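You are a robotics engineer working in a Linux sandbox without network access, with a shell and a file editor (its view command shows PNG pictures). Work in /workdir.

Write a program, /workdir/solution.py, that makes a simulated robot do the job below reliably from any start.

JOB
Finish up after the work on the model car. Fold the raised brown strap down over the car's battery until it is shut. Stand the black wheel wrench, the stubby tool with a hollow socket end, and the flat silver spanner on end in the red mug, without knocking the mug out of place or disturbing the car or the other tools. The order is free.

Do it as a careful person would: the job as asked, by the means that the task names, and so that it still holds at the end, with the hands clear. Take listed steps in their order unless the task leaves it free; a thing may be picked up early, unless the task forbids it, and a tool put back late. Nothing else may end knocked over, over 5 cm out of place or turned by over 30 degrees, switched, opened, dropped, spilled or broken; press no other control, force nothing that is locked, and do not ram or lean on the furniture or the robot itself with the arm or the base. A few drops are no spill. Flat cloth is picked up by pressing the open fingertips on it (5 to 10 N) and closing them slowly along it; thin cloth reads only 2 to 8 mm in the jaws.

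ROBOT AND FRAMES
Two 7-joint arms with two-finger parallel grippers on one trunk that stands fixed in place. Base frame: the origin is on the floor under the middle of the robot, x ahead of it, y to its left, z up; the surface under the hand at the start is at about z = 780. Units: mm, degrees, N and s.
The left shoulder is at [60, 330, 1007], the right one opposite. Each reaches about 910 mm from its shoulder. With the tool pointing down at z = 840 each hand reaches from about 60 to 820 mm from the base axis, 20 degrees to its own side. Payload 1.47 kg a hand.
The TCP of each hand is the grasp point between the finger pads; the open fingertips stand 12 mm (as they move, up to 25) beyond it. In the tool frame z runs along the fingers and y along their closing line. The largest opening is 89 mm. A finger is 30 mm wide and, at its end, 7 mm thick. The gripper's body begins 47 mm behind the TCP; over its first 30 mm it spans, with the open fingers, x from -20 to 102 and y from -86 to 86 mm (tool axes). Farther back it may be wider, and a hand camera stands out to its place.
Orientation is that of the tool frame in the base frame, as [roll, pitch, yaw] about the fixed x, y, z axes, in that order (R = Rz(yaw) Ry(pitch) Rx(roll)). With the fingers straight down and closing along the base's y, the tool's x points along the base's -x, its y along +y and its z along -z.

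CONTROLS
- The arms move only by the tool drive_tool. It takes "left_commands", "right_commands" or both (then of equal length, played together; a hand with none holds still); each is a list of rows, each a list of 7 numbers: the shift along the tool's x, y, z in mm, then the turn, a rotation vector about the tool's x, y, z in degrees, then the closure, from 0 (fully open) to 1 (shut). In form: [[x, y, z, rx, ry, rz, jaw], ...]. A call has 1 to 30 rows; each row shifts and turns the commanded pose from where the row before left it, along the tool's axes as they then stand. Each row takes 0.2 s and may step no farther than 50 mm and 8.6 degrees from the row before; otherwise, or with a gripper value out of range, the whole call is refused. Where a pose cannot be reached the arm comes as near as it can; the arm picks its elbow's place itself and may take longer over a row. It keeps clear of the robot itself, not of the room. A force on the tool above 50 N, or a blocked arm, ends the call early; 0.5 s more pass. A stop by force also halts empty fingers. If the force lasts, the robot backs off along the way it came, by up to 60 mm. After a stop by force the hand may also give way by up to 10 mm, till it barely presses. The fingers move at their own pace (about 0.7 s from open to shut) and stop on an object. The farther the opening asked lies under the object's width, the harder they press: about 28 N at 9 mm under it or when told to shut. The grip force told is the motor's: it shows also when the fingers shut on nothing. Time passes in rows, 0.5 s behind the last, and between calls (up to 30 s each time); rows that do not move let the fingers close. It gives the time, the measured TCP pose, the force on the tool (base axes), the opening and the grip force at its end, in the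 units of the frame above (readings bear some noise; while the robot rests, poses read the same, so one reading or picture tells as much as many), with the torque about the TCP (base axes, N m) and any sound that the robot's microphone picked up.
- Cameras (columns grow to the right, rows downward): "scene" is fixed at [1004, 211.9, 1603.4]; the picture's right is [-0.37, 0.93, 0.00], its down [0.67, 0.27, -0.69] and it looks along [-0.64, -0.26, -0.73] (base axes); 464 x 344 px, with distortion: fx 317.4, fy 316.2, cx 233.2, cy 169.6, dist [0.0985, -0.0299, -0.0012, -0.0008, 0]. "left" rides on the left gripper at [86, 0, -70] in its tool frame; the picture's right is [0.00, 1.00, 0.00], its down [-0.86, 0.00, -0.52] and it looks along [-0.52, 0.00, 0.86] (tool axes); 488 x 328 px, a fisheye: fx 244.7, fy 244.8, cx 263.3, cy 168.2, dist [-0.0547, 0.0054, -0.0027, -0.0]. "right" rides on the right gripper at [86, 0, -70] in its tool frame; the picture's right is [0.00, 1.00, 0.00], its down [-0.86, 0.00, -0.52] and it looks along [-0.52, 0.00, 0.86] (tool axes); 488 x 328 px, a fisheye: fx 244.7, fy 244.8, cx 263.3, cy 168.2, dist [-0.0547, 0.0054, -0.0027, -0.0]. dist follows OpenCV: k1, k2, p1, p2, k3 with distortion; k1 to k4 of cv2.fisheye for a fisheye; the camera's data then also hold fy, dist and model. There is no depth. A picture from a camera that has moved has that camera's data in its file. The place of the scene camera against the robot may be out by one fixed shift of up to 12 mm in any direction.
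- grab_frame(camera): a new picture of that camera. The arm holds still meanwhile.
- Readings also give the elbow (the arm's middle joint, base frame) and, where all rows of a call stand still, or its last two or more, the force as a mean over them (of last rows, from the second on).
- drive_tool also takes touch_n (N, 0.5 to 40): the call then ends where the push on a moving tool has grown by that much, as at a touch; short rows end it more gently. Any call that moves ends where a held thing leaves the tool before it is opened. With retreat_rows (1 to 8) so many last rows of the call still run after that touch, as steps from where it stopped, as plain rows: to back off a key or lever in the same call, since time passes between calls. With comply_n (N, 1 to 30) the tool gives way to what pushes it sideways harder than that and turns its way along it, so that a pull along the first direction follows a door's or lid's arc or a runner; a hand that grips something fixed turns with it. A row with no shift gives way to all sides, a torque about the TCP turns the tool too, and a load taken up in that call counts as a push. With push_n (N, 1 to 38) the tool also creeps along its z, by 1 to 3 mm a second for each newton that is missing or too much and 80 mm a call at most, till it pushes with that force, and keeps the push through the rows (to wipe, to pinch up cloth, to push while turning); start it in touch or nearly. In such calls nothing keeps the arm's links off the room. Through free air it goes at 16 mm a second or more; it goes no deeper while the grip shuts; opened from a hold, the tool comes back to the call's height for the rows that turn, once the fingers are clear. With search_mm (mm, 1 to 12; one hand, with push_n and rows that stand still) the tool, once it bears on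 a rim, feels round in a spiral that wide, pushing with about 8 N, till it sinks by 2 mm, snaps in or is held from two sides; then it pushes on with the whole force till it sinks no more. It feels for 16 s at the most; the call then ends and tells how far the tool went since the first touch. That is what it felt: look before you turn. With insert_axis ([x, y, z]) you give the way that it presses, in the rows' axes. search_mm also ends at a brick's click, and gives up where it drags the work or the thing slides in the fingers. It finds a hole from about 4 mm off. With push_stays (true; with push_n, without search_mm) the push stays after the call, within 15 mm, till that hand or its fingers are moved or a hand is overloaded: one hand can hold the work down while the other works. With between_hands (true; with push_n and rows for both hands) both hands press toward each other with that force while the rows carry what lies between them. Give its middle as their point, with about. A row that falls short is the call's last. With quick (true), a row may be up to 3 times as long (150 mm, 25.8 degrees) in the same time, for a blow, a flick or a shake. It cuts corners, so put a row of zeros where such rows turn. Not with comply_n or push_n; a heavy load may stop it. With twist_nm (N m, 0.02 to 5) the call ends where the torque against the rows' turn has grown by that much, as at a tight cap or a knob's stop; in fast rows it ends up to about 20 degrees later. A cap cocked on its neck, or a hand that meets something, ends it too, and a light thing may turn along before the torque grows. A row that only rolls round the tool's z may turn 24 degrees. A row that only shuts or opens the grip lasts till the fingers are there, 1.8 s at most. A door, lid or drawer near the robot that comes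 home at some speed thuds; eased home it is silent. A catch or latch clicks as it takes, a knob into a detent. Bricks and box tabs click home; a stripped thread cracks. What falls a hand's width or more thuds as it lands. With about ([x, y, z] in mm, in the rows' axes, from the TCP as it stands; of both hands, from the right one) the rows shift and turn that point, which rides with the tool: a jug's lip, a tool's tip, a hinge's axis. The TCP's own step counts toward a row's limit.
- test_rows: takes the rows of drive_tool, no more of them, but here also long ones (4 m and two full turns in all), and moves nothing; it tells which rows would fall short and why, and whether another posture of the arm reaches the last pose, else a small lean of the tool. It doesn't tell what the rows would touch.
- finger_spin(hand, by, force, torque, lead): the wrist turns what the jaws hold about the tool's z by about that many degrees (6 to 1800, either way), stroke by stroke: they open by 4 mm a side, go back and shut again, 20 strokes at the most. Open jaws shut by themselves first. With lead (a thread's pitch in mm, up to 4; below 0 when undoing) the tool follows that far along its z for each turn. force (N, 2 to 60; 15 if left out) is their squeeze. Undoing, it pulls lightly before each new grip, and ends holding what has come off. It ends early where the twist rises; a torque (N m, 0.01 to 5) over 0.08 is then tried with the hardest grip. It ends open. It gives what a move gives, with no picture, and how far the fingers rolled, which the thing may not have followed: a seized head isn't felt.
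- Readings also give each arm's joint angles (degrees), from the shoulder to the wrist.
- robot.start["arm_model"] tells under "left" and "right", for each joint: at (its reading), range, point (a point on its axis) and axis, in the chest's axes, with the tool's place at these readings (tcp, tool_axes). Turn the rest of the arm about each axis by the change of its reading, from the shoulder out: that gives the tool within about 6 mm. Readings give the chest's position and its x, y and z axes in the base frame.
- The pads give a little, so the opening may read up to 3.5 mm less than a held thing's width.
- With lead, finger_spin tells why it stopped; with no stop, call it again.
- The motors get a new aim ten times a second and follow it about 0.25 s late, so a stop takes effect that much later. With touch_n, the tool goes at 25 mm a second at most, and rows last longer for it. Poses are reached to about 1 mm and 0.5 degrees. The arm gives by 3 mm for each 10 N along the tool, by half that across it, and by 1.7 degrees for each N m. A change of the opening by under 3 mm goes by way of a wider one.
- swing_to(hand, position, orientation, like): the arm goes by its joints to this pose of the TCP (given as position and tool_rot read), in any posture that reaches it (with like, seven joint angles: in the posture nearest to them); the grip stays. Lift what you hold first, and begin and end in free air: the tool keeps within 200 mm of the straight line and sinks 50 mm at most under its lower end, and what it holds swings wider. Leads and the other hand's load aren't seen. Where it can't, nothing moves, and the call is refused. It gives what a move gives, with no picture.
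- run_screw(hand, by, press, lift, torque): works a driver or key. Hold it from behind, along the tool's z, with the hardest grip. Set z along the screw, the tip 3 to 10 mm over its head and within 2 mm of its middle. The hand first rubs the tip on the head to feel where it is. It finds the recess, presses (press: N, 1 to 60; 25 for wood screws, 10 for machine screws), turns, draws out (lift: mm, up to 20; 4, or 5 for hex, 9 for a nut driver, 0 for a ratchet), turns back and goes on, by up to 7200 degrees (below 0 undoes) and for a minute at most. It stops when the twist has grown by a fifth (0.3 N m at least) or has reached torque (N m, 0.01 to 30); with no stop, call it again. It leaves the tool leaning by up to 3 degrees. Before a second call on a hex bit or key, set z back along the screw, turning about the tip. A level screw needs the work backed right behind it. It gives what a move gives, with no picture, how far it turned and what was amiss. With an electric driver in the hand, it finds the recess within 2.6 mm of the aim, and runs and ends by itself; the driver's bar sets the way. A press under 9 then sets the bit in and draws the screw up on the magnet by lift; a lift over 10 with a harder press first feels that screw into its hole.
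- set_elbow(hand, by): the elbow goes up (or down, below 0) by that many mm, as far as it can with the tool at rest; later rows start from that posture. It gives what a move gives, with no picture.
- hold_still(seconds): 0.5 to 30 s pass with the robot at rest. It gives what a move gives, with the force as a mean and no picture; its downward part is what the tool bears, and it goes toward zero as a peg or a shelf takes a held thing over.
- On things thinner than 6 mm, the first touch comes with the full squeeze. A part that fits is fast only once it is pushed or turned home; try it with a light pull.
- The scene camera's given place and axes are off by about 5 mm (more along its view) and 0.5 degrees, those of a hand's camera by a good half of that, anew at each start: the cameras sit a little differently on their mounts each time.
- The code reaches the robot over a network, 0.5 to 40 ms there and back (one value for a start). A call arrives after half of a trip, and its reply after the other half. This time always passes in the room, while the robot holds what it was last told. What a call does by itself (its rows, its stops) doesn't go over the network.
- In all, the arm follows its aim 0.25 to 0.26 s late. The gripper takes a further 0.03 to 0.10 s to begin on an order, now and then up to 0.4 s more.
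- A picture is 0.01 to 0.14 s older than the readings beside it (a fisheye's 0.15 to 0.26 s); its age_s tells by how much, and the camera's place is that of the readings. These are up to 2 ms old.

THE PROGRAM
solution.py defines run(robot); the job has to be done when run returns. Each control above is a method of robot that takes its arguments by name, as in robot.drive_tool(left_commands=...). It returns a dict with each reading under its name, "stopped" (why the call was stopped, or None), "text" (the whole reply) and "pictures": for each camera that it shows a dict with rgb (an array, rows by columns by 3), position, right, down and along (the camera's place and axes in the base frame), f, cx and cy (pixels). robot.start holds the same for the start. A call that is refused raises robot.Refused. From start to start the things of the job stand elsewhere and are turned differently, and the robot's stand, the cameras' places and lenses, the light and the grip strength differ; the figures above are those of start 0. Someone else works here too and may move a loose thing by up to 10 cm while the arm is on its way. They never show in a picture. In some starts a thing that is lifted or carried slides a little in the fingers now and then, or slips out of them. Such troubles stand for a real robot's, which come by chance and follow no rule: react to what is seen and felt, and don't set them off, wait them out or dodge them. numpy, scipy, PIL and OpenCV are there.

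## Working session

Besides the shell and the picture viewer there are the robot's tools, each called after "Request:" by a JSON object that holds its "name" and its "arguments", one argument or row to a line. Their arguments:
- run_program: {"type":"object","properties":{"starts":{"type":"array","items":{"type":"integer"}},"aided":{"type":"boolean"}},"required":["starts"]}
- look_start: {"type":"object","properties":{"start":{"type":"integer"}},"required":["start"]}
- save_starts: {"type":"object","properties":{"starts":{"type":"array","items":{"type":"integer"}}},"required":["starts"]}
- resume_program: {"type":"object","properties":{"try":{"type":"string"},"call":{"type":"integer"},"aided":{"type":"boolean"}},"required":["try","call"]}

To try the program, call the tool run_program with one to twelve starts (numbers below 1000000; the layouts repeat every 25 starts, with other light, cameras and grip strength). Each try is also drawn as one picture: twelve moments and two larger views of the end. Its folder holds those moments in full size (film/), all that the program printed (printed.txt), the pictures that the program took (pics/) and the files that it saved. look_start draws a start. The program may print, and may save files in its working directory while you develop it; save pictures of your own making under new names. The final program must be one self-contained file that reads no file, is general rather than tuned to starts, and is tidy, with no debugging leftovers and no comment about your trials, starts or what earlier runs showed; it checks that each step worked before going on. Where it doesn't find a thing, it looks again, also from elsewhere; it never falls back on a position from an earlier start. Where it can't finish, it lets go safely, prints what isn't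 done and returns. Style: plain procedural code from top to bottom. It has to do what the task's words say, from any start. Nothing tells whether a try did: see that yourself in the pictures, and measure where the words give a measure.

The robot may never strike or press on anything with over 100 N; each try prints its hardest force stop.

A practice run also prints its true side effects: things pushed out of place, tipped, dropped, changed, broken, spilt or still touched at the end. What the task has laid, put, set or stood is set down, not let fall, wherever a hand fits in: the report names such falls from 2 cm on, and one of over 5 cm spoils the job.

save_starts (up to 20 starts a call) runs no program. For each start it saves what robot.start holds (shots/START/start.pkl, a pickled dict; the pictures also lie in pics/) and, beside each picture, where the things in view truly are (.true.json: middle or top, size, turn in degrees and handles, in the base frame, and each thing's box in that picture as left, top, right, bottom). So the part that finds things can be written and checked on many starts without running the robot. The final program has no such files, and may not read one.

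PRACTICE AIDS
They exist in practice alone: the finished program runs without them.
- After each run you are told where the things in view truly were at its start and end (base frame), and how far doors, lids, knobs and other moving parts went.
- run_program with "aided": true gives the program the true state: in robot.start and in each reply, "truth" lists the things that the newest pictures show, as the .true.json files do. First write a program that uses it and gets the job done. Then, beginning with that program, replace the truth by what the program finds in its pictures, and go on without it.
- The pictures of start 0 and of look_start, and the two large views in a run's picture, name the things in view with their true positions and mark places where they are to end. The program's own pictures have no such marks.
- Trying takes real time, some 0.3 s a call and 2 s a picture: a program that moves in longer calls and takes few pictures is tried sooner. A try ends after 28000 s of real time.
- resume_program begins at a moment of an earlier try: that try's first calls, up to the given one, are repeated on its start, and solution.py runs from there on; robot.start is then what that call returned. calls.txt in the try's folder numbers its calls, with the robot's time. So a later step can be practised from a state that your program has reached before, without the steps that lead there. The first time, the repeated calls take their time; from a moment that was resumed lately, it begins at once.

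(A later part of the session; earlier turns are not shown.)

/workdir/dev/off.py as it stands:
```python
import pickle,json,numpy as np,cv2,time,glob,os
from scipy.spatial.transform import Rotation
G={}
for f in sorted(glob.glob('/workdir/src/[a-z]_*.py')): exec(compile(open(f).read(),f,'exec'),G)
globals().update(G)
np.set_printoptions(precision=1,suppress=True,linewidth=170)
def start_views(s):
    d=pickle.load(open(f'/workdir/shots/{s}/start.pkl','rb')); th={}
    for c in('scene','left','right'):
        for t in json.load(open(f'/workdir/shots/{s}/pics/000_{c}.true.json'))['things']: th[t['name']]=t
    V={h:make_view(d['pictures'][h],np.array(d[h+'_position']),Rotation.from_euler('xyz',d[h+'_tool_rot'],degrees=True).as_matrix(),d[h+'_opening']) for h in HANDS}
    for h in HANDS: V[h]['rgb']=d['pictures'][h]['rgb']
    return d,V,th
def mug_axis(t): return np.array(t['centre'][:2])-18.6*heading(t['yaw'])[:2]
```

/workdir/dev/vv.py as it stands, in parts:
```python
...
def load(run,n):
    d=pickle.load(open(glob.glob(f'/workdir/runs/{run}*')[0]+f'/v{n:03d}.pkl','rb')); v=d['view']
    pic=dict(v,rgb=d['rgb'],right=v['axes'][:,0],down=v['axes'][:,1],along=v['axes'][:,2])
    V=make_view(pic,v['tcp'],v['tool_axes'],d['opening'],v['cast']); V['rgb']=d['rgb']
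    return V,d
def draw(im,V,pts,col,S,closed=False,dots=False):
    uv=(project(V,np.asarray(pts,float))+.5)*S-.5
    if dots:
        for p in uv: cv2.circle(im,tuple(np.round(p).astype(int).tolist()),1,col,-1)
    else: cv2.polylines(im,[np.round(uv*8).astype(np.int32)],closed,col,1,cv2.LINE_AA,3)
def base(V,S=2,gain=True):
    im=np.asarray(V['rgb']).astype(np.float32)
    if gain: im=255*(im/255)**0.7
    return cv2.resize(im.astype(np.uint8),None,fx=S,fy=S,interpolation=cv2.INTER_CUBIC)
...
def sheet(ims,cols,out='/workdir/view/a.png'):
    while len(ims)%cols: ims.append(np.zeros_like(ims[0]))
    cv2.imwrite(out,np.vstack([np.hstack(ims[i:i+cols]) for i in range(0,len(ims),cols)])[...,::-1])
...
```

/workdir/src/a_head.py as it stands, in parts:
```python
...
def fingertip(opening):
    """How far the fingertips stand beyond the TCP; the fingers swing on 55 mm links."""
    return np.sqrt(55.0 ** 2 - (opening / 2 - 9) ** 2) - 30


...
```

```bash
cd /workdir; grep -v "stand \[" runs/007_start1/printed.txt | sed -n '7,175p' | cut -c1-165 | grep -v "drive.*F \[" 
```

```text
[  1    10s] fingers right 89.0 -> 89.2
[  2    16s] swing left -> [ 300.  490. 1180.  150.    0.] q [-35.6 -31.6   1.1 110.4   0.7 101.1 115.5]
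[  3    17s] swing right -> [ 542.5   10.3 1100.   180.1  -18. ] q [  42.    10.9   -3.    86.5  -11.5   69.  -138.2]
[  8    22s]   strap car [598.1 -73.2   0.2] angle 60.5 r=0.65 err [-2.   3.1  0. ] now 60.0 0.1s
[  9    25s] swing right -> [ 577.7  -20.7 1122.4  180.2  -55. ] q [  41.8   -2.7   -4.3  114.   -59.1   35.3 -102.7]
[ 11    27s] fingers right 0.0 -> 0.0
[ 15    43s]    HEARD click
[ 17    47s] fingers right 89.0 -> 88.6
[ 18    49s] swing right -> [ 544.2   13.6 1100.   180.2  -18. ] q [  37.6   11.6    2.2   85.6  -12.7   69.3 -137.2]
[ 23    53s]   strap car [599.2 -76.2  -0. ] angle 0.5 r=0.62 err [-1.8 -0.2  0. ] now -0.0 0.3s
[ 23    53s]   grip right end -1 fit [110.   0.  45.   0.] open 46.0 merit 5.4 2.3s
[ 24    58s] fingers right 89.0 -> 88.6
[ 25    60s] swing right -> [ 373.  -369.  1049.2   82.5   45. ] q [  -2.6  -25.5  -28.5  132.9   30.2   87.2 -115.6]
[ 26    60s]   v5 find wrench [ 382.  -311.5  262.5] r=0.76 err [-1.   3.5] -0.5 0.6s
[ 26    60s]   v5 mug [ 229.8 -119.2] r=0.60 err [-2.2  6.8] 0.2s
[ 26    60s]   grip right end -1 fit [110.   0.  45.   0.] open 46.0 merit 5.4 2.0s
[ 28    64s] fingers right 46.0 -> 46.5
[ 30    65s]   v6 find wrench [ 383.5 -312.5  262.5] r=0.71 err [0.5 2.5] -0.5 0.5s
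[ 32    68s]   v7 find wrench [ 384.  -310.   262.9] r=0.63 err [1. 5.] -0.1 0.6s
[ 36    74s] fingers right 0.0 -> 26.1
[ 37    74s]   v8 held wrench [108.    3.   45.5   0.2] r=0.69 err(tool) [ 4.8  0.7 -0.2] tilt 1 true(tool) [22.4 -0.5 46.6] 0.3s
[ 42    84s]   v9 held wrench [108.    3.   49.5  -0.2] r=0.59 err(tool) [ 4.3 -0.1  0.2] tilt 56 true(tool) [20.7 -0.1 48.4] 0.3s
[ 42    84s]   v9 mug [ 234.  -126.2] r=0.61 err [ 2.  -0.2] 0.2s
[ 45    87s]   v10 held wrench [108.    3.5  50.   -0.6] r=0.69 err(tool) [ 4.  -0.7  0.1] tilt 89 true(tool) [21.1  0.1 48.5] 0.2s
[ 48    90s]   v11 mug [ 236.8 -125.2] r=0.67 err [4.8 0.8] 0.0s
[ 48    90s]   v11 held wrench [108.    4.   50.   -0.6] r=0.70 err(tool) [ 4.4 -0.  -0.2] tilt 89 true(tool) [21.1 -0.6 48.5] 0.4s
[ 50    94s]   v12 mug [ 236.  -125.2] r=0.50 err [4.  0.8] 0.0s
[ 50    94s]   v12 held wrench [108.    3.   48.   -1.1] r=0.55 err(tool) [ 4.9 -0.5 -0.1] tilt 89 true(tool) [20.9 -0.6 47.9] 0.3s
[ 53   102s]   v13 mug [ 235.2 -125.5] r=0.51 err [3.3 0.6] 0.0s
[ 53   102s]   v13 held wrench [114.    2.5  50.   -0.4] r=0.13 err(tool) [ 6.8 -0.5  5.9] tilt 89 true(tool) [21.4  0.1 47.9] 0.3s
[ 53   102s]   v13 held wrench [103.    8.   95.   -1.5] r=0.17 err(tool) [-23.4  -1.6   9. ] tilt 89 true(tool) [21.4  0.1 47.9] 0.7s
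Wrench: the wrench is not seen in the fingers
[ 59   119s] fingers right 40.0 -> 39.8
[ 62   124s] swing right -> [ 257.9 -140.  1113.6  150.    12. ] q [  44.6  -35.4   -7.   124.     7.1   95.3 -110.6]
[ 63   124s]   v14 mug [ 229.8 -123.2] r=0.64 err [-2.2  2.8] 0.3s
[ 63   124s]   v14 standing wrench foot [14.5 14.2] lean 12 to 155 r=0.25 err [-151.4  211.4   56.6] tilt 1 0.4s
[ 64   127s] swing right -> [ 403.9 -329.3 1113.6  150.    12. ] q [   1.1  -16.    -3.9  107.8    4.4   98.9 -152.4]
[ 65   127s]   v15 mug [ 540.5 -321. ] r=0.14 err [ 308.5 -194.9] 0.3s
[ 65   127s]   v15 find wrench [ 381.5 -312.   262.8] r=0.75 err [-2.5  3. ] -0.2 0.6s
[ 65   127s]   grip right end -1 fit [110.   0.  45.   0.] open 46.0 merit 5.4 1.6s
[ 66   131s] fingers right 89.0 -> 88.7
[ 67   132s] swing right -> [ 374.8 -365.5 1049.2   82.8   45. ] q [  -2.   -25.2  -28.4  132.8   30.4   87.3 -115.5]
[ 68   132s]   v16 find wrench [ 385.  -310.5  263.3] r=0.75 err [1.  4.5] 0.3 0.6s
[ 68   132s]   v16 mug [ 230.5 -119.5] r=0.60 err [-1.5  6.6] 0.2s
[ 68   132s]   grip right end -1 fit [110.   0.  45.   0.] open 46.0 merit 5.5 1.8s
[ 70   136s] fingers right 46.0 -> 45.6
[ 72   138s]   v17 find wrench [ 384.5 -312.   263.2] r=0.70 err [0.5 3. ] 0.2 0.4s
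[ 74   140s]   v18 find wrench [ 385.  -309.   262.9] r=0.64 err [1. 6.] -0.0 0.6s
[ 78   147s] fingers right 0.0 -> 26.1
[ 79   147s]   v19 held wrench [107.5   2.5  45.5   0.4] r=0.69 err(tool) [ 4.4  0.3 -0.2] tilt 0 true(tool) [22.1  0.1 46.5] 0.1s
[ 81   150s]    STOP drive_tool stopped in row 5 (right hand): the held thing left the tool; the commanded pose is now the measured one
Wrench: the wrench slipped out of the fingers
[ 84   154s] swing right -> [ 254.4 -133.3 1113.6  150.    12. ] q [  45.9  -35.1   -6.7  123.8    7.3   94.9 -109. ]
[ 85   154s]   v20 mug [ 229.8 -124. ] r=0.62 err [-2.2  2.1] 0.2s
[ 85   154s]   v20 standing wrench foot [19. -6.] lean 7 to 169 r=0.25 err [-160.8  190.4   57.5] tilt 89 0.9s
[ 86   158s] swing right -> [ 383.2 -389.7 1113.6  100.    12. ] q [ -10.2  -24.2   -6.6  115.9    8.5   93.3 -115.7]
[ 87   158s]   v21 mug [ 537.1 -379.1] r=0.17 err [ 305.2 -253. ] 0.4s
[ 87   158s]   v21 find wrench [ 404.4 -315.6  261.4] r=0.76 err [2.4 3.4] -0.6 1.0s
[ 87   158s]   grip right end -1 fit [110.   0.  45.   0.] open 46.0 merit 5.6 2.0s
[ 88   163s] fingers right 89.0 -> 88.7
[ 89   164s] swing right -> [ 396.3 -368.9 1049.2   81.4   45. ] q [  -3.3  -21.1  -26.7  130.2   33.    86.3 -115.7]
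[ 90   164s]   v22 find wrench [ 402.9 -315.1  261.3] r=0.75 err [0.9 3.9] -0.7 0.6s
[ 90   164s]   v22 mug [ 231.2 -118.8] r=0.61 err [-0.7  7.3] 0.3s
[ 90   164s]   grip right end -1 fit [110.   0.  45.   0.] open 46.0 merit 5.6 2.3s
[ 92   168s] fingers right 46.0 -> 45.6
[ 94   170s]   v23 find wrench [ 402.9 -315.6  262.1] r=0.71 err [0.9 3.4] 0.0 0.7s
[ 96   173s]   v24 find wrench [ 403.4 -313.6  261.7] r=0.64 err [1.4 5.4] -0.3 0.8s
[100   180s] fingers right 0.0 -> 26.1
[101   180s]   v25 held wrench [107.5   3.   45.5  -0.2] r=0.70 err(tool) [4.9 0.  1.3] tilt 88 true(tool) [21.9 -0.2 44.7] 0.4s
[106   190s]   v26 held wrench [108.5   3.   47.   -0.6] r=0.66 err(tool) [ 4.3 -0.3  2.3] tilt 90 true(tool) [22.4 -0.3 45.3] 0.4s
[106   190s]   v26 mug [ 235.5 -126.2] r=0.60 err [ 3.5 -0.2] 0.2s
[109   194s]   v27 held wrench [108.    3.   47.   -0.9] r=0.72 err(tool) [ 4.3 -1.1  2. ] tilt 91 true(tool) [22.1  0.2 45.3] 0.4s
[112   197s]   v28 mug [ 236.2 -125.5] r=0.65 err [4.3 0.6] 0.0s
[112   197s]   v28 held wrench [109.    3.5  46.   -0.6] r=0.68 err(tool) [ 3.8 -0.4  0.1] tilt 90 true(tool) [24.2 -0.2 47. ] 0.3s
[114   201s]   v29 mug [ 236.  -125.2] r=0.53 err [4.  0.8] 0.0s
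[114   201s]   v29 held wrench [110.    2.5  44.   -1.1] r=0.55 err(tool) [ 4.4 -0.5  1.1] tilt 90 true(tool) [24.6 -0.6 46.1] 0.3s
[117   208s]   v30 mug [ 235.  -125.2] r=0.50 err [3.  0.8] 0.0s
[117   208s]   v30 held wrench [109.5   2.5  46.   -2.5] r=0.23 err(tool) [ 2.8 -2.5  0.8] tilt 90 true(tool) [24.8 -0.  47.3] 0.4s
[117   208s]   v30 held wrench [109.5   2.   74.   -3. ] r=0.20 err(tool) [-16.5  -3.   13.3] tilt 90 true(tool) [24.8 -0.  47.3] 1.0s
Wrench: the wrench is not seen in the fingers
[123   226s] fingers right 40.0 -> 40.0
[125   229s]   grip right end -1 fit [129.   0.  37.   0.] open 33.0 merit 5.2 4.2s
[126   234s] fingers right 89.0 -> 88.5
[127   240s] swing right -> [ 362.4   71.3 1049.9  264.4   37. ] q [ 71.3  42.1 -21.7  46.9  -6.2 124.5 144.1]
[128   240s]   v31 find spanner [360.   22.   84.3] r=0.57 err [-1. -3.] 0.3 0.9s
[128   240s]   v31 mug [ 229.5 -129.5] r=0.56 err [-2.5 -3.4] 0.2s
[128   240s]   grip right end -1 fit [129.   0.  37.   0.] open 33.0 merit 5.2 3.2s
[130   246s] fingers right 33.0 -> 33.5
[132   248s]   v32 find spanner [361.5  20.   83.7] r=0.56 err [ 0.5 -5. ] -0.3 1.0s
[134   251s]   v33 find spanner [360.5  19.   83.7] r=0.56 err [-0.5 -6. ] -0.3 1.1s
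[138   258s] fingers right 0.0 -> 14.6
[139   258s]   v34 held spanner [127.    0.   35.    1.1] r=0.62 err(tool) [4.  0.1 1.1] tilt 1 true(tool) [15.6  1.  44.4] 0.4s
[144   269s]   v35 held spanner [127.5   0.   35.    0. ] r=0.44 err(tool) [ 4.3 -1.3  1.3] tilt 45 true(tool) [15.7  1.3 44.5] 0.7s
[144   269s]   v35 mug [ 236.2 -126.2] r=0.60 err [ 4.3 -0.2] 0.2s
[147   275s]   v36 held spanner [127.    0.5  35.    0.3] r=0.48 err(tool) [ 3.8 -1.2  0.1] tilt 89 true(tool) [16.   1.5 45. ] 0.9s
[150   278s]   v37 mug [ 235.  -124.2] r=0.39 err [3.  1.8] 0.0s
[150   278s]   v37 held spanner [127.    0.   35.    0.1] r=0.49 err(tool) [ 4.2 -1.4  0.2] tilt 89 true(tool) [15.4  1.5 45.3] 0.8s
[152   283s]   v38 mug [ 236.2 -124.5] r=0.56 err [4.3 1.6] 0.0s
[152   283s]   v38 held spanner [119.    0.   29.5  -0.4] r=0.51 err(tool) [ 1.6 -1.7 -5.4] tilt 89 true(tool) [13.1  1.3 43.7] 1.0s
```

```bash
cd /workdir; grep -v "stand \[" runs/007_start2/printed.txt | sed -n '7,260p' | cut -c1-150 | grep -v "drive.*  F \[" | grep -v swing | grep -v fingers
```

```text
[  8    23s]   strap car [ 599.2 -124.2    0.4] angle 61.5 r=0.62 err [-0.9  2.5  0. ] now 60.0 0.2s
[ 15    44s]    HEARD click
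[ 15    44s] drive right -> [688.1   7.9 910.  180.4 -55. ] told [688.1   8.4 900.2 180.4 -55. ] TOUCH F [-0.1, 0.0, 0.9] op 0.0
[ 23    54s]   strap car [ 600.  -128.8    0.5] angle 1.5 r=0.72 err [-0.2 -1.9  0. ] now -0.0 0.2s
[ 23    54s]   grip right end -1 fit [110.   0.  45.   0.] open 46.0 merit 5.2 2.3s
[ 26    60s]   v5 find wrench [ 243.5 -277.5  321.4] r=0.78 err [-6.5  0.5] 1.4 0.5s
[ 26    60s]   v5 mug [334.2 -38.5] r=0.62 err [-5.6  5.6] 0.3s
[ 26    60s]   grip right end -1 fit [110.   0.  45.   0.] open 46.0 merit 5.3 2.6s
[ 30    66s]   v6 find wrench [ 250.  -279.   320.7] r=0.72 err [  3. -12.] 0.7 0.6s
[ 32    69s]   v7 find wrench [ 223.5 -214.   350.7] r=0.62 err [-2.5  0. ] 0.7 0.6s
Wrench: the wrench has moved
[ 34    72s]   grip right end -1 fit [110.   0.  45.   0.] open 46.0 merit 4.8 2.4s
[ 37    78s]   v8 find wrench [ 224.  -214.   350.3] r=0.77 err [-2.  0.] 0.3 0.5s
[ 37    78s]   v8 mug [339.  -38.5] r=0.34 err [-0.8  5.6] 0.2s
[ 37    78s]   grip right end -1 fit [110.   0.  45.   0.] open 46.0 merit 4.8 2.4s
[ 41    84s]   v9 find wrench [ 226.5 -215.5  350.7] r=0.72 err [ 0.5 -1.5] 0.7 0.6s
[ 43    87s]   v10 find wrench [ 224.  -215.   350.7] r=0.69 err [-2. -1.] 0.7 0.6s
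[ 45    93s] drive right -> [ 277.3 -223.8  807.2  170.7   45. ] told [ 277.3 -223.8  799.2  530.7   45. ] TOUCH F [0.1, -0.5, 0.4] op 45.6
[ 48    94s]   v11 held wrench [108.5   1.   45.   -0.7] r=0.65 err(tool) [ 1.8 -1.4 -0.9] tilt 164 true(tool) [24.6  0.7 48.8] 0.2s
[ 54   107s]   v12 held wrench [108.5   1.   46.5  -1.3] r=0.74 err(tool) [ 0.9 -1.2 -0.3] tilt 125 true(tool) [24.7 -0.1 48.9] 0.3s
[ 54   107s]   v12 mug [337.8 -42.2] r=0.63 err [-2.1  1.9] 0.1s
[ 57   111s]   v13 held wrench [109.    1.   49.5  -2.4] r=0.65 err(tool) [ 0.7 -2.3 -1.2] tilt 86 true(tool) [23.4 -0.1 51.9] 0.3s
[ 60   114s]   v14 mug [338.8 -41.5] r=0.53 err [-1.1  2.6] 0.0s
[ 60   114s]   v14 held wrench [109.    1.   49.5  -2.2] r=0.67 err(tool) [ 0.3 -2.2 -1.6] tilt 90 true(tool) [23.8 -0.  52.3] 0.3s
[ 62   118s]   v15 mug [338.2 -42.2] r=0.45 err [-1.6  1.9] 0.0s
[ 62   118s]   v15 held wrench [108.    0.5  57.5  -2.2] r=0.49 err(tool) [-5.2 -2.2  2.5] tilt 90 true(tool) [23.3  0.  51.6] 0.4s
[ 64   125s] drive right -> [337.3 -42.2 907.4  30.  -32.5] told [337.3 -42.2 894.8  30.  -32.5] TOUCH F [-0.5, 0.4, -0.2] op 26.0
[ 65   125s]   v16 mug [337.2 -43.2] r=0.42 err [-2.6  0.9] 0.0s
[ 65   125s]   v16 held wrench [110.   -1.   67.5  -2.3] r=0.64 err(tool) [-13.2  -2.4   8.4] tilt 98 true(tool) [23.8  0.1 51.7] 0.5s
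The wrench did not go into the mug as planned; looking again.
[ 69   134s]   v17 held wrench [116.   -1.5  52.5  -1. ] r=0.62 err(tool) [ 0.8 -0.5  7.3] tilt 122 true(tool) [23.7 -0.5 52. ] 0.2s
[ 69   134s]   v17 mug [340.8 -43.5] r=0.60 err [0.9 0.6] 0.1s
[ 72   138s]   v18 held wrench [109.   -1.   49.   -0.8] r=0.66 err(tool) [-0.5 -1.1 -0.1] tilt 93 true(tool) [23.4  0.3 51.9] 0.3s
[ 75   140s]   v19 mug [339.5 -41.2] r=0.52 err [-0.3  2.9] 0.0s
[ 75   140s]   v19 held wrench [109.   -0.5  49.   -1. ] r=0.69 err(tool) [ 0.  -1.  -0.7] tilt 90 true(tool) [23.3 -0.  52.1] 0.3s
[ 77   146s]   v20 mug [339.2 -41.2] r=0.44 err [-0.6  2.9] 0.0s
[ 77   146s]   v20 held wrench [109.5  -1.   46.5  -1.2] r=0.55 err(tool) [ 1.6 -1.3 -1.3] tilt 90 true(tool) [23.1  0.1 52.1] 0.4s
[ 79   153s] drive right -> [342.  -44.4 904.5 -30.  -41. ] told [342.  -44.4 893.6 330.  -41. ] TOUCH F [-0.8, -0.3, 0.1] op 26.0
[ 80   153s]   v21 mug [333.5 -40.5] r=0.33 err [-6.3  3.6] 0.0s
[ 80   153s]   v21 held wrench [109.5  -0.5  40.5   0.4] r=0.36 err(tool) [ 4.9  0.4 -4.8] tilt 90 true(tool) [23.6  0.  51.7] 0.4s
[ 80   153s]   v21 held wrench [110.5  -1.   75.5  -1.7] r=0.48 err(tool) [-19.2  -1.7  10.9] tilt 90 true(tool) [23.6  0.  51.7] 0.7s
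The wrench did not go into the mug as planned; looking again.
[ 84   163s]   v22 held wrench [109.5  -0.5  68.   -0.7] r=0.44 err(tool) [-13.6  -0.8   8.4] tilt 122 true(tool) [24.1  0.1 51.3] 0.3s
[ 84   163s]   v22 held wrench [108.5  -1.   48.5  -1.3] r=0.67 err(tool) [-1.2 -1.4 -0.2] tilt 122 true(tool) [24.1  0.1 51.3] 0.7s
[ 84   163s]   v22 mug [340.2 -42. ] r=0.62 err [0.4 2.1] 0.2s
[ 87   168s]   v23 held wrench [109.   -1.   49.   -1.7] r=0.66 err(tool) [-0.7 -2.3  0.3] tilt 89 true(tool) [23.6  0.6 51.5] 0.4s
[ 90   171s]   v24 mug [339.8 -41. ] r=0.46 err [-0.1  3.1] 0.0s
[ 90   171s]   v24 held wrench [109.  -1.  49.  -2.] r=0.66 err(tool) [-0.5 -1.9  0.3] tilt 89 true(tool) [23.4 -0.1 51.4] 0.3s
[ 92   175s]   v25 mug [339.  -41.5] r=0.36 err [-0.8  2.6] 0.0s
[ 92   175s]   v25 held wrench [109.5  -2.   45.   -1.7] r=0.53 err(tool) [ 0.6 -1.3 -1.3] tilt 89 true(tool) [24.3 -0.4 51.9] 0.5s
[ 94   182s] drive right -> [342.5 -43.9 904.1 -15.  -45. ] told [342.5 -43.9 893.  345.  -45. ] TOUCH F [0.6, -0.7, 0.2] op 26.0
[ 95   182s]   v26 mug [331.8 -35.5] r=0.29 err [-8.1  8.6] 0.0s
The wrench did not go into the mug as planned; looking again.
[ 99   191s]   v27 held wrench [111.5  -2.   47.   -1.7] r=0.71 err(tool) [-1.1 -2.2  0.4] tilt 121 true(tool) [26.2  0.5 52.8] 0.3s
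[ 99   191s]   v27 mug [339.5 -42. ] r=0.65 err [-0.3  2.1] 0.2s
[102   196s]   v28 held wrench [112.   -2.   49.   -1.5] r=0.65 err(tool) [-2.  -1.4 -0.1] tilt 84 true(tool) [26.1 -0.1 54.7] 0.4s
[105   198s]   v29 mug [338.5 -41.8] r=0.56 err [-1.3  2.4] 0.0s
[105   198s]   v29 held wrench [112.5  -2.   49.5  -1.9] r=0.66 err(tool) [-1.4 -2.1  0.3] tilt 84 true(tool) [25.5  0.2 55. ] 0.4s
[107   203s]   v30 mug [337.8 -42.2] r=0.39 err [-2.1  1.9] 0.0s
[107   203s]   v30 held wrench [112.5  -6.   43.   -2.3] r=0.47 err(tool) [ 0.3 -2.8  0.1] tilt 84 true(tool) [25.3  0.5 54.4] 0.4s
[109   210s] drive right -> [345.2 -36.6 907.2  45.  -47. ] told [345.2 -36.6 895.4  45.  -47. ] TOUCH F [0.3, 0.1, 1.1] op 26.0
[110   210s]   v31 mug [335.5 -43.5] r=0.31 err [-3.   0.5] 0.0s
The wrench did not go into the mug as planned; looking again.
Wrench: the wrench does not go into the mug
[116   228s] drive right -> [ 277.3 -223.8  809.1  170.7   43. ] told [ 277.3 -223.8  801.9  170.7   43. ] TOUCH F [-0.7, 0.8, 0.5] op 26.0
[122   241s]   v32 mug [339.8 -46.2] r=0.61 err [ 1.2 -2.2] 0.4s
[122   241s]   v32 standing wrench foot [ 21. -10.] lean 15 to 103 r=0.17 err [134.2 172.   56. ] tilt 165 0.8s
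[124   244s]   v33 mug [338.5 -47.2] r=0.60 err [-0.  -3.2] 0.2s
[124   244s]   v33 find wrench [ 222.5 -217.5  350.7] r=0.78 err [-0.5 -4.5] -0.3 0.9s
[124   244s]   grip left end -1 fit [110.   0.  29.   0.] open 46.0 merit 4.4 2.0s
[127   252s]   v34 find wrench [ 224.  -212.5  351. ] r=0.77 err [1.  0.5] 0.0 0.7s
[127   252s]   v34 mug [340.2 -39. ] r=0.63 err [1.7 5. ] 0.2s
[127   252s]   grip left end -1 fit [110.   0.  29.   0.] open 46.0 merit 4.9 2.0s
[131   258s]   v35 find wrench [ 224.  -214.   351.3] r=0.73 err [ 1. -1.] 0.3 0.6s
[133   261s]   v36 find wrench [ 224.  -212.5  351. ] r=0.69 err [1.  0.5] 0.0 0.5s
[135   266s] drive left -> [ 269.4 -219.7  807.9  171.    29. ] told [ 269.4 -219.7  800.   531.    29. ] TOUCH F [-0.5, 0.2, 0.8] op 46.4
[138   268s]   v37 held wrench [111.5   0.   30.    1.1] r=0.73 err(tool) [0.4 1.4 1.3] tilt 164 true(tool) [32.4 -0.3 37.3] 0.2s
[140   271s]    STOP drive_tool stopped in row 1 (left hand): the held thing left the tool; the commanded pose is now the measured one
Raising the hand: stopped in row 1 (left hand): the held thing left the tool; the commanded pose is now the measured one
[140   271s]   grip left end 1 fit [136.   0.  45.   0.] open 33.0 merit 5.3 2.9s
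[144   280s]   v38 find spanner [405.5 225.  225.7] r=0.47 err [-1.5  1. ] -1.3 1.0s
[144   280s]   v38 mug [337.2 -46.8] r=0.65 err [-1.3 -2.7] 0.3s
[144   280s]   grip left end 1 fit [136.   0.  45.   0.] open 33.0 merit 5.3 3.4s
[148   288s]   v39 find spanner [407.5 226.5 226.8] r=0.50 err [0.5 2.5] -0.1 1.2s
[150   291s]   v40 find spanner [406.  226.5 227.2] r=0.51 err [-1.   2.5] 0.2 1.0s
[152   297s] drive left -> [444.1 267.6 808.2 227.2  45. ] told [444.1 267.6 799.2 227.2  45. ] TOUCH F [0.4, -0.3, 0.6] op 32.9
[155   299s]   v41 held spanner [136.    1.   44.    1.3] r=0.54 err(tool) [ 1.1  1.9 -2.3] tilt 1 true(tool) [22.  -0.6 58.5] 1.2s
[161   313s]   v42 held spanner [134.5   1.   47.    2.8] r=0.50 err(tool) [ 1.1  3.6 -3.8] tilt 57 true(tool) [19.2 -0.8 60.7] 0.9s
[161   313s]   v42 mug [340.5 -46. ] r=0.64 err [ 2. -2.] 0.2s
[164   319s]   v43 held spanner [134.5   1.5  47.5   2.7] r=0.50 err(tool) [ 1.6  3.4 -3.6] tilt 91 true(tool) [18.7 -0.7 60.4] 0.7s
[167   322s]   v44 mug [339.8 -46.5] r=0.41 err [ 1.2 -2.5] 0.0s
[167   322s]   v44 held spanner [133.5   1.5  47.5   2.9] r=0.49 err(tool) [ 0.1  4.  -4.4] tilt 91 true(tool) [19.5 -1.1 60.5] 0.9s
[169   327s]   v45 mug [340.8 -46.5] r=0.48 err [ 2.2 -2.5] 0.0s
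[169   327s]   v45 held spanner [135.    1.5  47.5   2.5] r=0.51 err(tool) [ 0.8  3.  -3.2] tilt 91 true(tool) [19.9 -0.5 60.4] 0.9s
[171   335s] drive left -> [361.6 -22.8 923.7  45.  -54. ] told [361.6 -22.8 909.6  45.  -54. ] TOUCH F [0.5, 0.6, 0.6] op 12.9
[172   335s]   v46 mug [330.2 -52. ] r=0.39 err [-8.3 -8. ] 0.0s
The spanner did not go into the mug as planned; looking again.
[176   344s]   v47 held spanner [135.5   1.   47.5   2.7] r=0.50 err(tool) [ 0.7  3.9 -2.8] tilt 57 true(tool) [19.9 -1.2 60.7] 0.6s
[176   344s]   v47 mug [342.2 -45.2] r=0.65 err [ 3.7 -1.2] 0.1s
[179   348s]   v48 held spanner [137.    1.5  48.5   2.9] r=0.49 err(tool) [ 1.7  3.9 -1.5] tilt 91 true(tool) [19.7 -1.  60.7] 0.8s
[182   351s]   v49 mug [340.5 -46.5] r=0.46 err [ 2.  -2.5] 0.0s
[182   351s]   v49 held spanner [133.5   1.   47.    2.7] r=0.46 err(tool) [ 0.2  3.8 -4.6] tilt 91 true(tool) [19.4 -1.1 60.8] 0.7s
[184   356s]   v50 mug [340.8 -46.5] r=0.47 err [ 2.2 -2.5] 0.0s
[184   356s]   v50 held spanner [134.5   1.   47.    2.5] r=0.50 err(tool) [ 0.6  3.3 -3.8] tilt 91 true(tool) [19.7 -0.8 60.7] 0.6s
[186   362s] drive left -> [363.4 -22.  923.9  45.  -54. ] told [363.4 -22.  909.6  45.  -54. ] TOUCH F [0.3, -1.3, 0.3] op 12.9
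[187   362s]   v51 mug [328.5 -52.5] r=0.38 err [-10.   -8.5] 0.0s
The spanner did not go into the mug as planned; looking again.
[191   371s]   v52 held spanner [135.    1.   47.5   2.3] r=0.50 err(tool) [ 1.4  3.4 -3.2] tilt 57 true(tool) [18.9 -1.1 60.8] 0.5s
[191   371s]   v52 mug [340.8 -47. ] r=0.65 err [ 2.2 -3. ] 0.1s
[194   375s]   v53 held spanner [135.    1.5  47.5   2.3] r=0.50 err(tool) [ 1.7  3.6 -3.7] tilt 91 true(tool) [19.  -1.3 60.9] 0.5s
[197   378s]   v54 mug [339.8 -47.8] r=0.39 err [ 1.2 -3.7] 0.0s
[197   378s]   v54 held spanner [133.5   1.   47.    2.7] r=0.48 err(tool) [-0.1  3.2 -4.8] tilt 91 true(tool) [19.7 -0.5 61. ] 0.7s
[199   382s]   v55 mug [340.5 -46.5] r=0.46 err [ 2.  -2.5] 0.0s
[199   382s]   v55 held spanner [133.5   1.5  47.    2.5] r=0.49 err(tool) [ 0.5  3.8 -4.9] tilt 91 true(tool) [19.4 -1.3 60.7] 0.5s
[201   389s] drive left -> [361.9 -23.8 923.8  45.  -54. ] told [361.9 -23.8 909.6  45.  -54. ] TOUCH F [0.4, 0.3, 0.4] op 12.9
[202   389s]   v56 mug [329.5 -52. ] r=0.38 err [-9. -8.] 0.0s
The spanner did not go into the mug as planned; looking again.
[206   397s]   v57 held spanner [135.    1.5  47.5   2.3] r=0.51 err(tool) [ 1.3  3.2 -3.3] tilt 57 true(tool) [19.4 -0.9 60.5] 0.6s
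[206   397s]   v57 mug [342.  -45.2] r=0.65 err [ 3.5 -1.2] 0.2s
[209   402s]   v58 held spanner [136.5   1.5  48.    2.9] r=0.50 err(tool) [ 1.3  3.7 -2.2] tilt 91 true(tool) [20.1 -0.8 60.8] 0.8s
[212   405s]   v59 mug [340.  -47.2] r=0.44 err [ 1.5 -3.2] 0.0s
[212   405s]   v59 held spanner [136.5   1.5  48.    2.9] r=0.46 err(tool) [ 0.9  3.3 -2.1] tilt 91 true(tool) [20.4 -0.4 60.7] 1.0s
[214   410s]   v60 mug [340.5 -46.8] r=0.43 err [ 2.  -2.7] 0.0s
[214   410s]   v60 held spanner [139.5   2.   47.    3.1] r=0.51 err(tool) [ 3.5  4.2 -3.4] tilt 90 true(tool) [20.9 -1.1 63.3] 0.8s
[216   419s] drive left -> [363.  -21.8 926.3  45.  -54. ] told [363.  -21.8 914.7  45.  -54. ] TOUCH F [0.0, -0.9, 0.6] op 12.2
[217   419s]   v61 mug [331.5 -51.5] r=0.40 err [-7.  -7.5] 0.0s
The spanner did not go into the mug as planned; looking again.
Spanner: the spanner does not go into the mug
[223   436s] drive left -> [444.1 267.6 811.8 227.2  48. ] told [444.1 267.6 801.6 227.2  48. ] TOUCH F [1.1, 0.4, 0.7] op 12.2
[229   448s]   v62 mug [338.  -40.5] r=0.61 err [-0.5  3.5] 0.5s
```

```bash
cd /workdir; grep -v "stand \[" runs/007_start1/printed.txt | sed -n '168,192p' | cut -c1-165; echo; grep -v "stand \[" runs/007_start2/printed.txt | grep -A8 "v37 held" | cut -c1-165; echo;  grep -v "stand \[" runs/007_start3/printed.txt | sed -n '25,125p' | cut -c1-150 | grep -v "drive.*  F \[" | grep -v swing | grep -v fingers
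```

```text
[147   275s]   v36 held spanner [127.    0.5  35.    0.3] r=0.48 err(tool) [ 3.8 -1.2  0.1] tilt 89 true(tool) [16.   1.5 45. ] 0.9s
[148   276s] drive right -> [ 239.3 -127.5 1029.    15.   -53. ]  F [1.2, 0.5, -0.6] op 14.6
[149   278s] drive right -> [ 239.3 -127.5 1012.    15.   -53. ]  F [-0.7, -0.3, -1.2] op 14.6
[150   278s]   v37 mug [ 235.  -124.2] r=0.39 err [3.  1.8] 0.0s
[150   278s]   v37 held spanner [127.    0.   35.    0.1] r=0.49 err(tool) [ 4.2 -1.4  0.2] tilt 89 true(tool) [15.4  1.5 45.3] 0.8s
[151   283s] drive right -> [ 239.3 -127.5  954.    15.   -53. ]  F [-0.3, -0.4, -0.1] op 14.6
[152   283s]   v38 mug [ 236.2 -124.5] r=0.56 err [4.3 1.6] 0.0s
[152   283s]   v38 held spanner [119.    0.   29.5  -0.4] r=0.51 err(tool) [ 1.6 -1.7 -5.4] tilt 89 true(tool) [13.1  1.3 43.7] 1.0s
[153   288s] drive right -> [ 263.7 -122.5  908.4   15.   -70.5]  F [-0.5, -0.1, -0.5] op 14.6
[154   292s] drive right -> [ 263.7 -122.5  898.7   15.   -70.5] told [ 263.7 -122.5  888.4   15.   -70.5] TOUCH F [0.0, -0.2, 1.0] op 14.6
[155   292s]   v39 mug [ 221.2 -125. ] r=0.23 err [-10.7   1.1] 0.0s
The spanner did not go into the mug as planned; looking again.
[156   295s] drive right -> [ 263.7 -122.5 1020.4   15.   -70.5]  F [-0.4, -0.7, -1.0] op 14.6
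[158   302s] drive right -> [ 206.3  -81.3 1029.5    0.    -8. ]  F [0.2, -0.2, -0.5] op 14.6
[159   302s]   v40 held spanner [121.5   0.   31.   -0.5] r=0.47 err(tool) [ 2.3 -1.4 -2.5] tilt 43 true(tool) [14.1  0.9 42.8] 0.7s
[159   302s]   v40 mug [ 235.5 -127.8] r=0.63 err [ 3.5 -1.7] 0.2s
[161   308s] drive right -> [ 237.6 -129.2 1028.5    0.   -58.5]  F [0.0, 0.2, -0.5] op 14.6
[162   308s]   v41 held spanner [117.5   0.5  28.5  -0.2] r=0.43 err(tool) [ 0.5 -0.9 -6. ] tilt 94 true(tool) [13.4  0.7 42.7] 1.0s
[163   310s] drive right -> [ 237.6 -129.2 1018.5    0.   -58.5]  F [0.2, -0.4, -0.4] op 14.6
[164   312s] drive right -> [ 237.6 -129.2 1001.5    0.   -58.5]  F [0.1, 0.1, -2.0] op 14.6
[165   312s]   v42 mug [ 236.8 -125.2] r=0.32 err [4.8 0.8] 0.0s
The spanner did not go into the mug as planned; looking again.
[166   313s] drive right -> [ 237.6 -129.2 1028.5    0.   -58.5]  F [0.3, 0.4, -0.8] op 14.6
[168   320s] drive right -> [ 205.6  -82.8 1029.5    0.    -8. ]  F [-1.0, 0.3, -1.4] op 14.6
[169   320s]   v43 held spanner [113.    0.5  32.5  -0.6] r=0.42 err(tool) [-0.2 -1.8 -8.1] tilt 48 true(tool) [ 9.2  1.2 44.2] 1.0s

[138   268s]   v37 held wrench [111.5   0.   30.    1.1] r=0.73 err(tool) [0.4 1.4 1.3] tilt 164 true(tool) [32.4 -0.3 37.3] 0.2s
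Wrench: the wrench slipped out of the fingers
[140   271s]    STOP drive_tool stopped in row 1 (left hand): the held thing left the tool; the commanded pose is now the measured one
Raising the hand: stopped in row 1 (left hand): the held thing left the tool; the commanded pose is now the measured one
[140   271s]   grip left end 1 fit [136.   0.  45.   0.] open 33.0 merit 5.3 2.9s
[141   275s] fingers left 89.0 -> 88.7
[142   277s] drive left -> [ 269.4 -219.7 1050.   171.    29. ]  F [0.3, -0.8, 0.0] op 88.7
[143   280s] swing left -> [ 445.5  267.2 1049.2  227.3   45. ] q [ -15.2    8.8    7.1   98.    27.3  108.8 -140.1]
[144   280s]   v38 find spanner [405.5 225.  225.7] r=0.47 err [-1.5  1. ] -1.3 1.0s

[ 23    53s]   strap car [ 652.1 -174.9    0.2] angle 1.5 r=0.69 err [1.  1.5 0. ] now -0.0 0.3s
[ 23    53s]   grip right end -1 fit [110.   0.  45.   0.] open 46.0 merit 5.4 2.6s
[ 26    60s]   v5 find wrench [ 375.5 -396.   307.5] r=0.74 err [0.5 1. ] 0.5 0.6s
[ 26    60s]   v5 mug [403.8 -87.2] r=0.61 err [2.9 1.9] 0.3s
[ 26    60s]   grip right end -1 fit [110.   0.  45.   0.] open 46.0 merit 5.4 2.5s
[ 30    66s]   v6 find wrench [ 378.5 -397.   307.2] r=0.70 err [3.5 0. ] 0.2 0.5s
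[ 32    69s]   v7 find wrench [ 376.5 -395.   307.2] r=0.66 err [1.5 2. ] 0.2 0.5s
[ 34    74s] drive right -> [ 409.1 -438.   807.3  127.2   45. ] told [ 409.1 -438.   799.2  487.2   45. ] TOUCH F [-0.5, 1.0, 0.4] op 45.4
[ 37    76s]   v8 held wrench [109.5   0.5  45.    1.5] r=0.64 err(tool) [ 0.7  1.7 -0.6] tilt 0 true(tool) [26.  -0.2 49.5] 0.3s
[ 43    89s]   v9 held wrench [110.    1.   45.5   0. ] r=0.68 err(tool) [ 0.5  0.1 -1. ] tilt 53 true(tool) [26.7 -0.1 50.2] 0.3s
[ 43    89s]   v9 mug [399.5 -93. ] r=0.58 err [-1.4 -3.9] 0.2s
[ 46    93s]   v10 held wrench [110.    1.   45.5   0.5] r=0.67 err(tool) [ 1.3  0.6 -0.2] tilt 90 true(tool) [25.8 -0.1 49.4] 0.3s
[ 49    95s]   v11 mug [401.5 -91.5] r=0.42 err [ 0.6 -2.4] 0.0s
[ 49    95s]   v11 held wrench [109.5   0.5  45.    0.5] r=0.68 err(tool) [ 0.5  0.4 -0.6] tilt 90 true(tool) [26.2  0.1 49.5] 0.2s
[ 51    99s]   v12 mug [399.8 -90.5] r=0.45 err [-1.1 -1.4] 0.0s
[ 51    99s]   v12 held wrench [109.5   0.   43.    0.2] r=0.60 err(tool) [ 1.3  0.4 -1.7] tilt 90 true(tool) [26.1 -0.2 49.8] 0.5s
[ 53   106s] drive right -> [399.7 -93.  903.9   0.  -45. ] told [399.7 -93.  892.    0.  -45. ] TOUCH F [-0.5, 1.4, 0.6] op 26.0
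[ 54   106s]   v13 mug [394. -88.] r=0.39 err [-6.9  1.1] 0.0s
[ 54   106s]   v13 held wrench [108.5  -0.5  49.    0.2] r=0.39 err(tool) [-3.5  0.4  1.4] tilt 90 true(tool) [26.5 -0.2 49.7] 0.3s
[ 54   106s]   v13 held wrench [108.5  -1.5  60.    0.6] r=0.39 err(tool) [-11.6   0.8   6.8] tilt 90 true(tool) [26.5 -0.2 49.7] 0.8s
[ 61   118s]   v15 mug [405.2 -91. ] r=0.57 err [ 4.4 -1.9] 0.4s
[ 61   118s]   v15 standing wrench foot [-22.2  -8.5] lean 4 to 60 r=0.49 err [ 2.2 -3.9  0.9] tilt 90 0.6s
[ 61   118s]   grip left end -1 fit [129.   0.  45.   0.] open 33.0 merit 5.6 2.4s
[ 64   127s]   v16 find spanner [514.5 230.5 103.8] r=0.53 err [ 0.5 -5.5] -0.2 0.9s
[ 64   127s]   v16 mug [399.5 -98. ] r=0.57 err [-1.4 -8.9] 0.2s
[ 64   127s]   grip left end -1 fit [129.   0.  45.   0.] open 33.0 merit 5.6 2.8s
[ 68   134s]   v17 find spanner [515.  230.5 103.9] r=0.54 err [ 1.  -5.5] -0.1 0.7s
[ 70   136s]   v18 find spanner [514.  229.5 103.1] r=0.54 err [ 0.  -6.5] -0.9 1.1s
[ 72   142s] drive left -> [502.8 277.2 808.1 -76.9  45. ] told [502.8 277.2 799.2 283.1  45. ] TOUCH F [1.2, -0.1, 0.9] op 32.8
[ 75   144s]   v19 held spanner [129.5   0.5  45.    1.4] r=0.54 err(tool) [4.9 1.  3.5] tilt 1 true(tool) [12.6  0.4 49. ] 0.4s
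[ 80   155s]   v20 held spanner [128.    1.   45.5   1. ] r=0.47 err(tool) [4.3 0.7 2.3] tilt 53 true(tool) [12.2  0.3 49.1] 0.6s
[ 80   155s]   v20 mug [404.2 -90. ] r=0.59 err [ 3.4 -0.9] 0.2s
[ 80   155s]   v20 standing wrench foot [-23.  -6.] lean 3 to 45 r=0.46 err [ 0.4 -1.8  0.9] tilt 90 0.5s
[ 83   160s]   v21 held spanner [130.5   0.   45.    0.1] r=0.45 err(tool) [ 5.7 -0.4  4.8] tilt 90 true(tool) [12.1  0.5 48.7] 0.7s
[ 86   165s]   v22 mug [404.8 -88. ] r=0.63 err [3.9 1.1] 0.0s
[ 86   165s]   v22 held spanner [127.5   0.5  43.5   0.2] r=0.48 err(tool) [4.9 0.4 1.2] tilt 90 true(tool) [11.9 -0.2 49.1] 1.1s
[ 88   170s]   v23 mug [404.5 -88.8] r=0.60 err [3.6 0.4] 0.0s
[ 88   170s]   v23 held spanner [131.5   3.5  53.    1. ] r=0.43 err(tool) [4.7 0.8 6.4] tilt 90 true(tool) [12.   0.2 49.8] 0.9s
[ 90   180s] drive left -> [443.1 -51.7 917.8  45.  -43.8] told [443.1 -51.7 913.   45.  -43.8] TOUCH F [0.3, 0.1, -0.4] op 14.8
[ 91   180s]   v24 mug [403.8 -89.2] r=0.56 err [ 2.9 -0.1] 0.0s
[ 91   180s]   v24 held spanner [136.5   3.5  53.5   0.8] r=0.10 err(tool) [9.1 0.8 9.7] tilt 92 true(tool) [10.3 -0.  50.8] 0.8s
[ 91   180s]   v24 held spanner [133.    3.  107.    1.3] r=0.36 err(tool) [-33.7   1.3  16.8] tilt 92 true(tool) [10.3 -0.  50.8] 2.0s
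The spanner did not go into the mug as planned; looking again.
[ 95   194s]   v25 held spanner [133.    3.5 122.    8.7] r=0.43 err(tool) [-45.5   8.6  12.8] tilt 56 true(tool) [11.2  0.1 50.9] 1.1s
[ 95   194s]   v25 mug [404. -90.] r=0.49 err [ 3.1 -0.9] 0.2s
[ 95   194s]   v25 standing wrench foot [-20.2 -12.5] lean 5 to 84 r=0.37 err [ 1.5 -4.7  0.7] tilt 90 0.7s
[ 98   202s]   v26 held spanner [133.   -2.  137.5   7.9] r=0.46 err(tool) [-58.1   7.6   1.6] tilt 16 true(tool) [ 9.9  0.3 50.8] 1.0s
[101   208s]   v27 mug [404. -90.] r=0.00 err [ 3.1 -0.9] 0.0s
The spanner did not go into the mug as planned; looking again.
[105   217s]   v28 held spanner [140.5  -1.5 137.5   8. ] r=0.50 err(tool) [-63.2   7.6   6.8] tilt 56 true(tool) [ 9.9  0.4 51. ] 1.3s
[105   217s]   v28 mug [403.8 -90.8] r=0.46 err [ 2.9 -1.6] 0.3s
[105   217s]   v28 standing wrench foot [-18.2  14.5] lean 7 to -84 r=0.36 err [3.4 8.2 0.5] tilt 90 0.5s
[108   225s]   v29 held spanner [123.5  -1.5 138.    7.1] r=0.48 err(tool) [-51.5   6.8  -4.3] tilt 1 true(tool) [10.4  0.3 50.4] 0.7s
```

```bash
cd /workdir/dev; cat > t8.py <<'E'
from vv import *
ims=[]
for run,n in (('007_start1',5),('007_start1',7),('007_start3',16),('007_start3',18)):
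    V,d=load(run,n); S=4; im=base(V,S); w=d['opening']/2; tip=fingertip(d['opening'])
    for sg in (1,-1):
        P=np.array([[15,w+7,tip-12],[15,w+7,tip],[15,w,tip],[-15,w,tip],[-15,w,tip-40]])*[1,sg,1]
        P=np.vstack([np.linspace(a,b,8) for a,b in zip(P[:-1],P[1:])])
        draw(im,V,V['tcp']+P@V['tool_axes'].T,(255,255,0),S,dots=True)
    ims.append(im[680:1200,520:1600] if d['opening']>60 else im[680:1200,520:1600])
sheet(ims,2)
E
python3 t8.py
```

```text
(no output)
```

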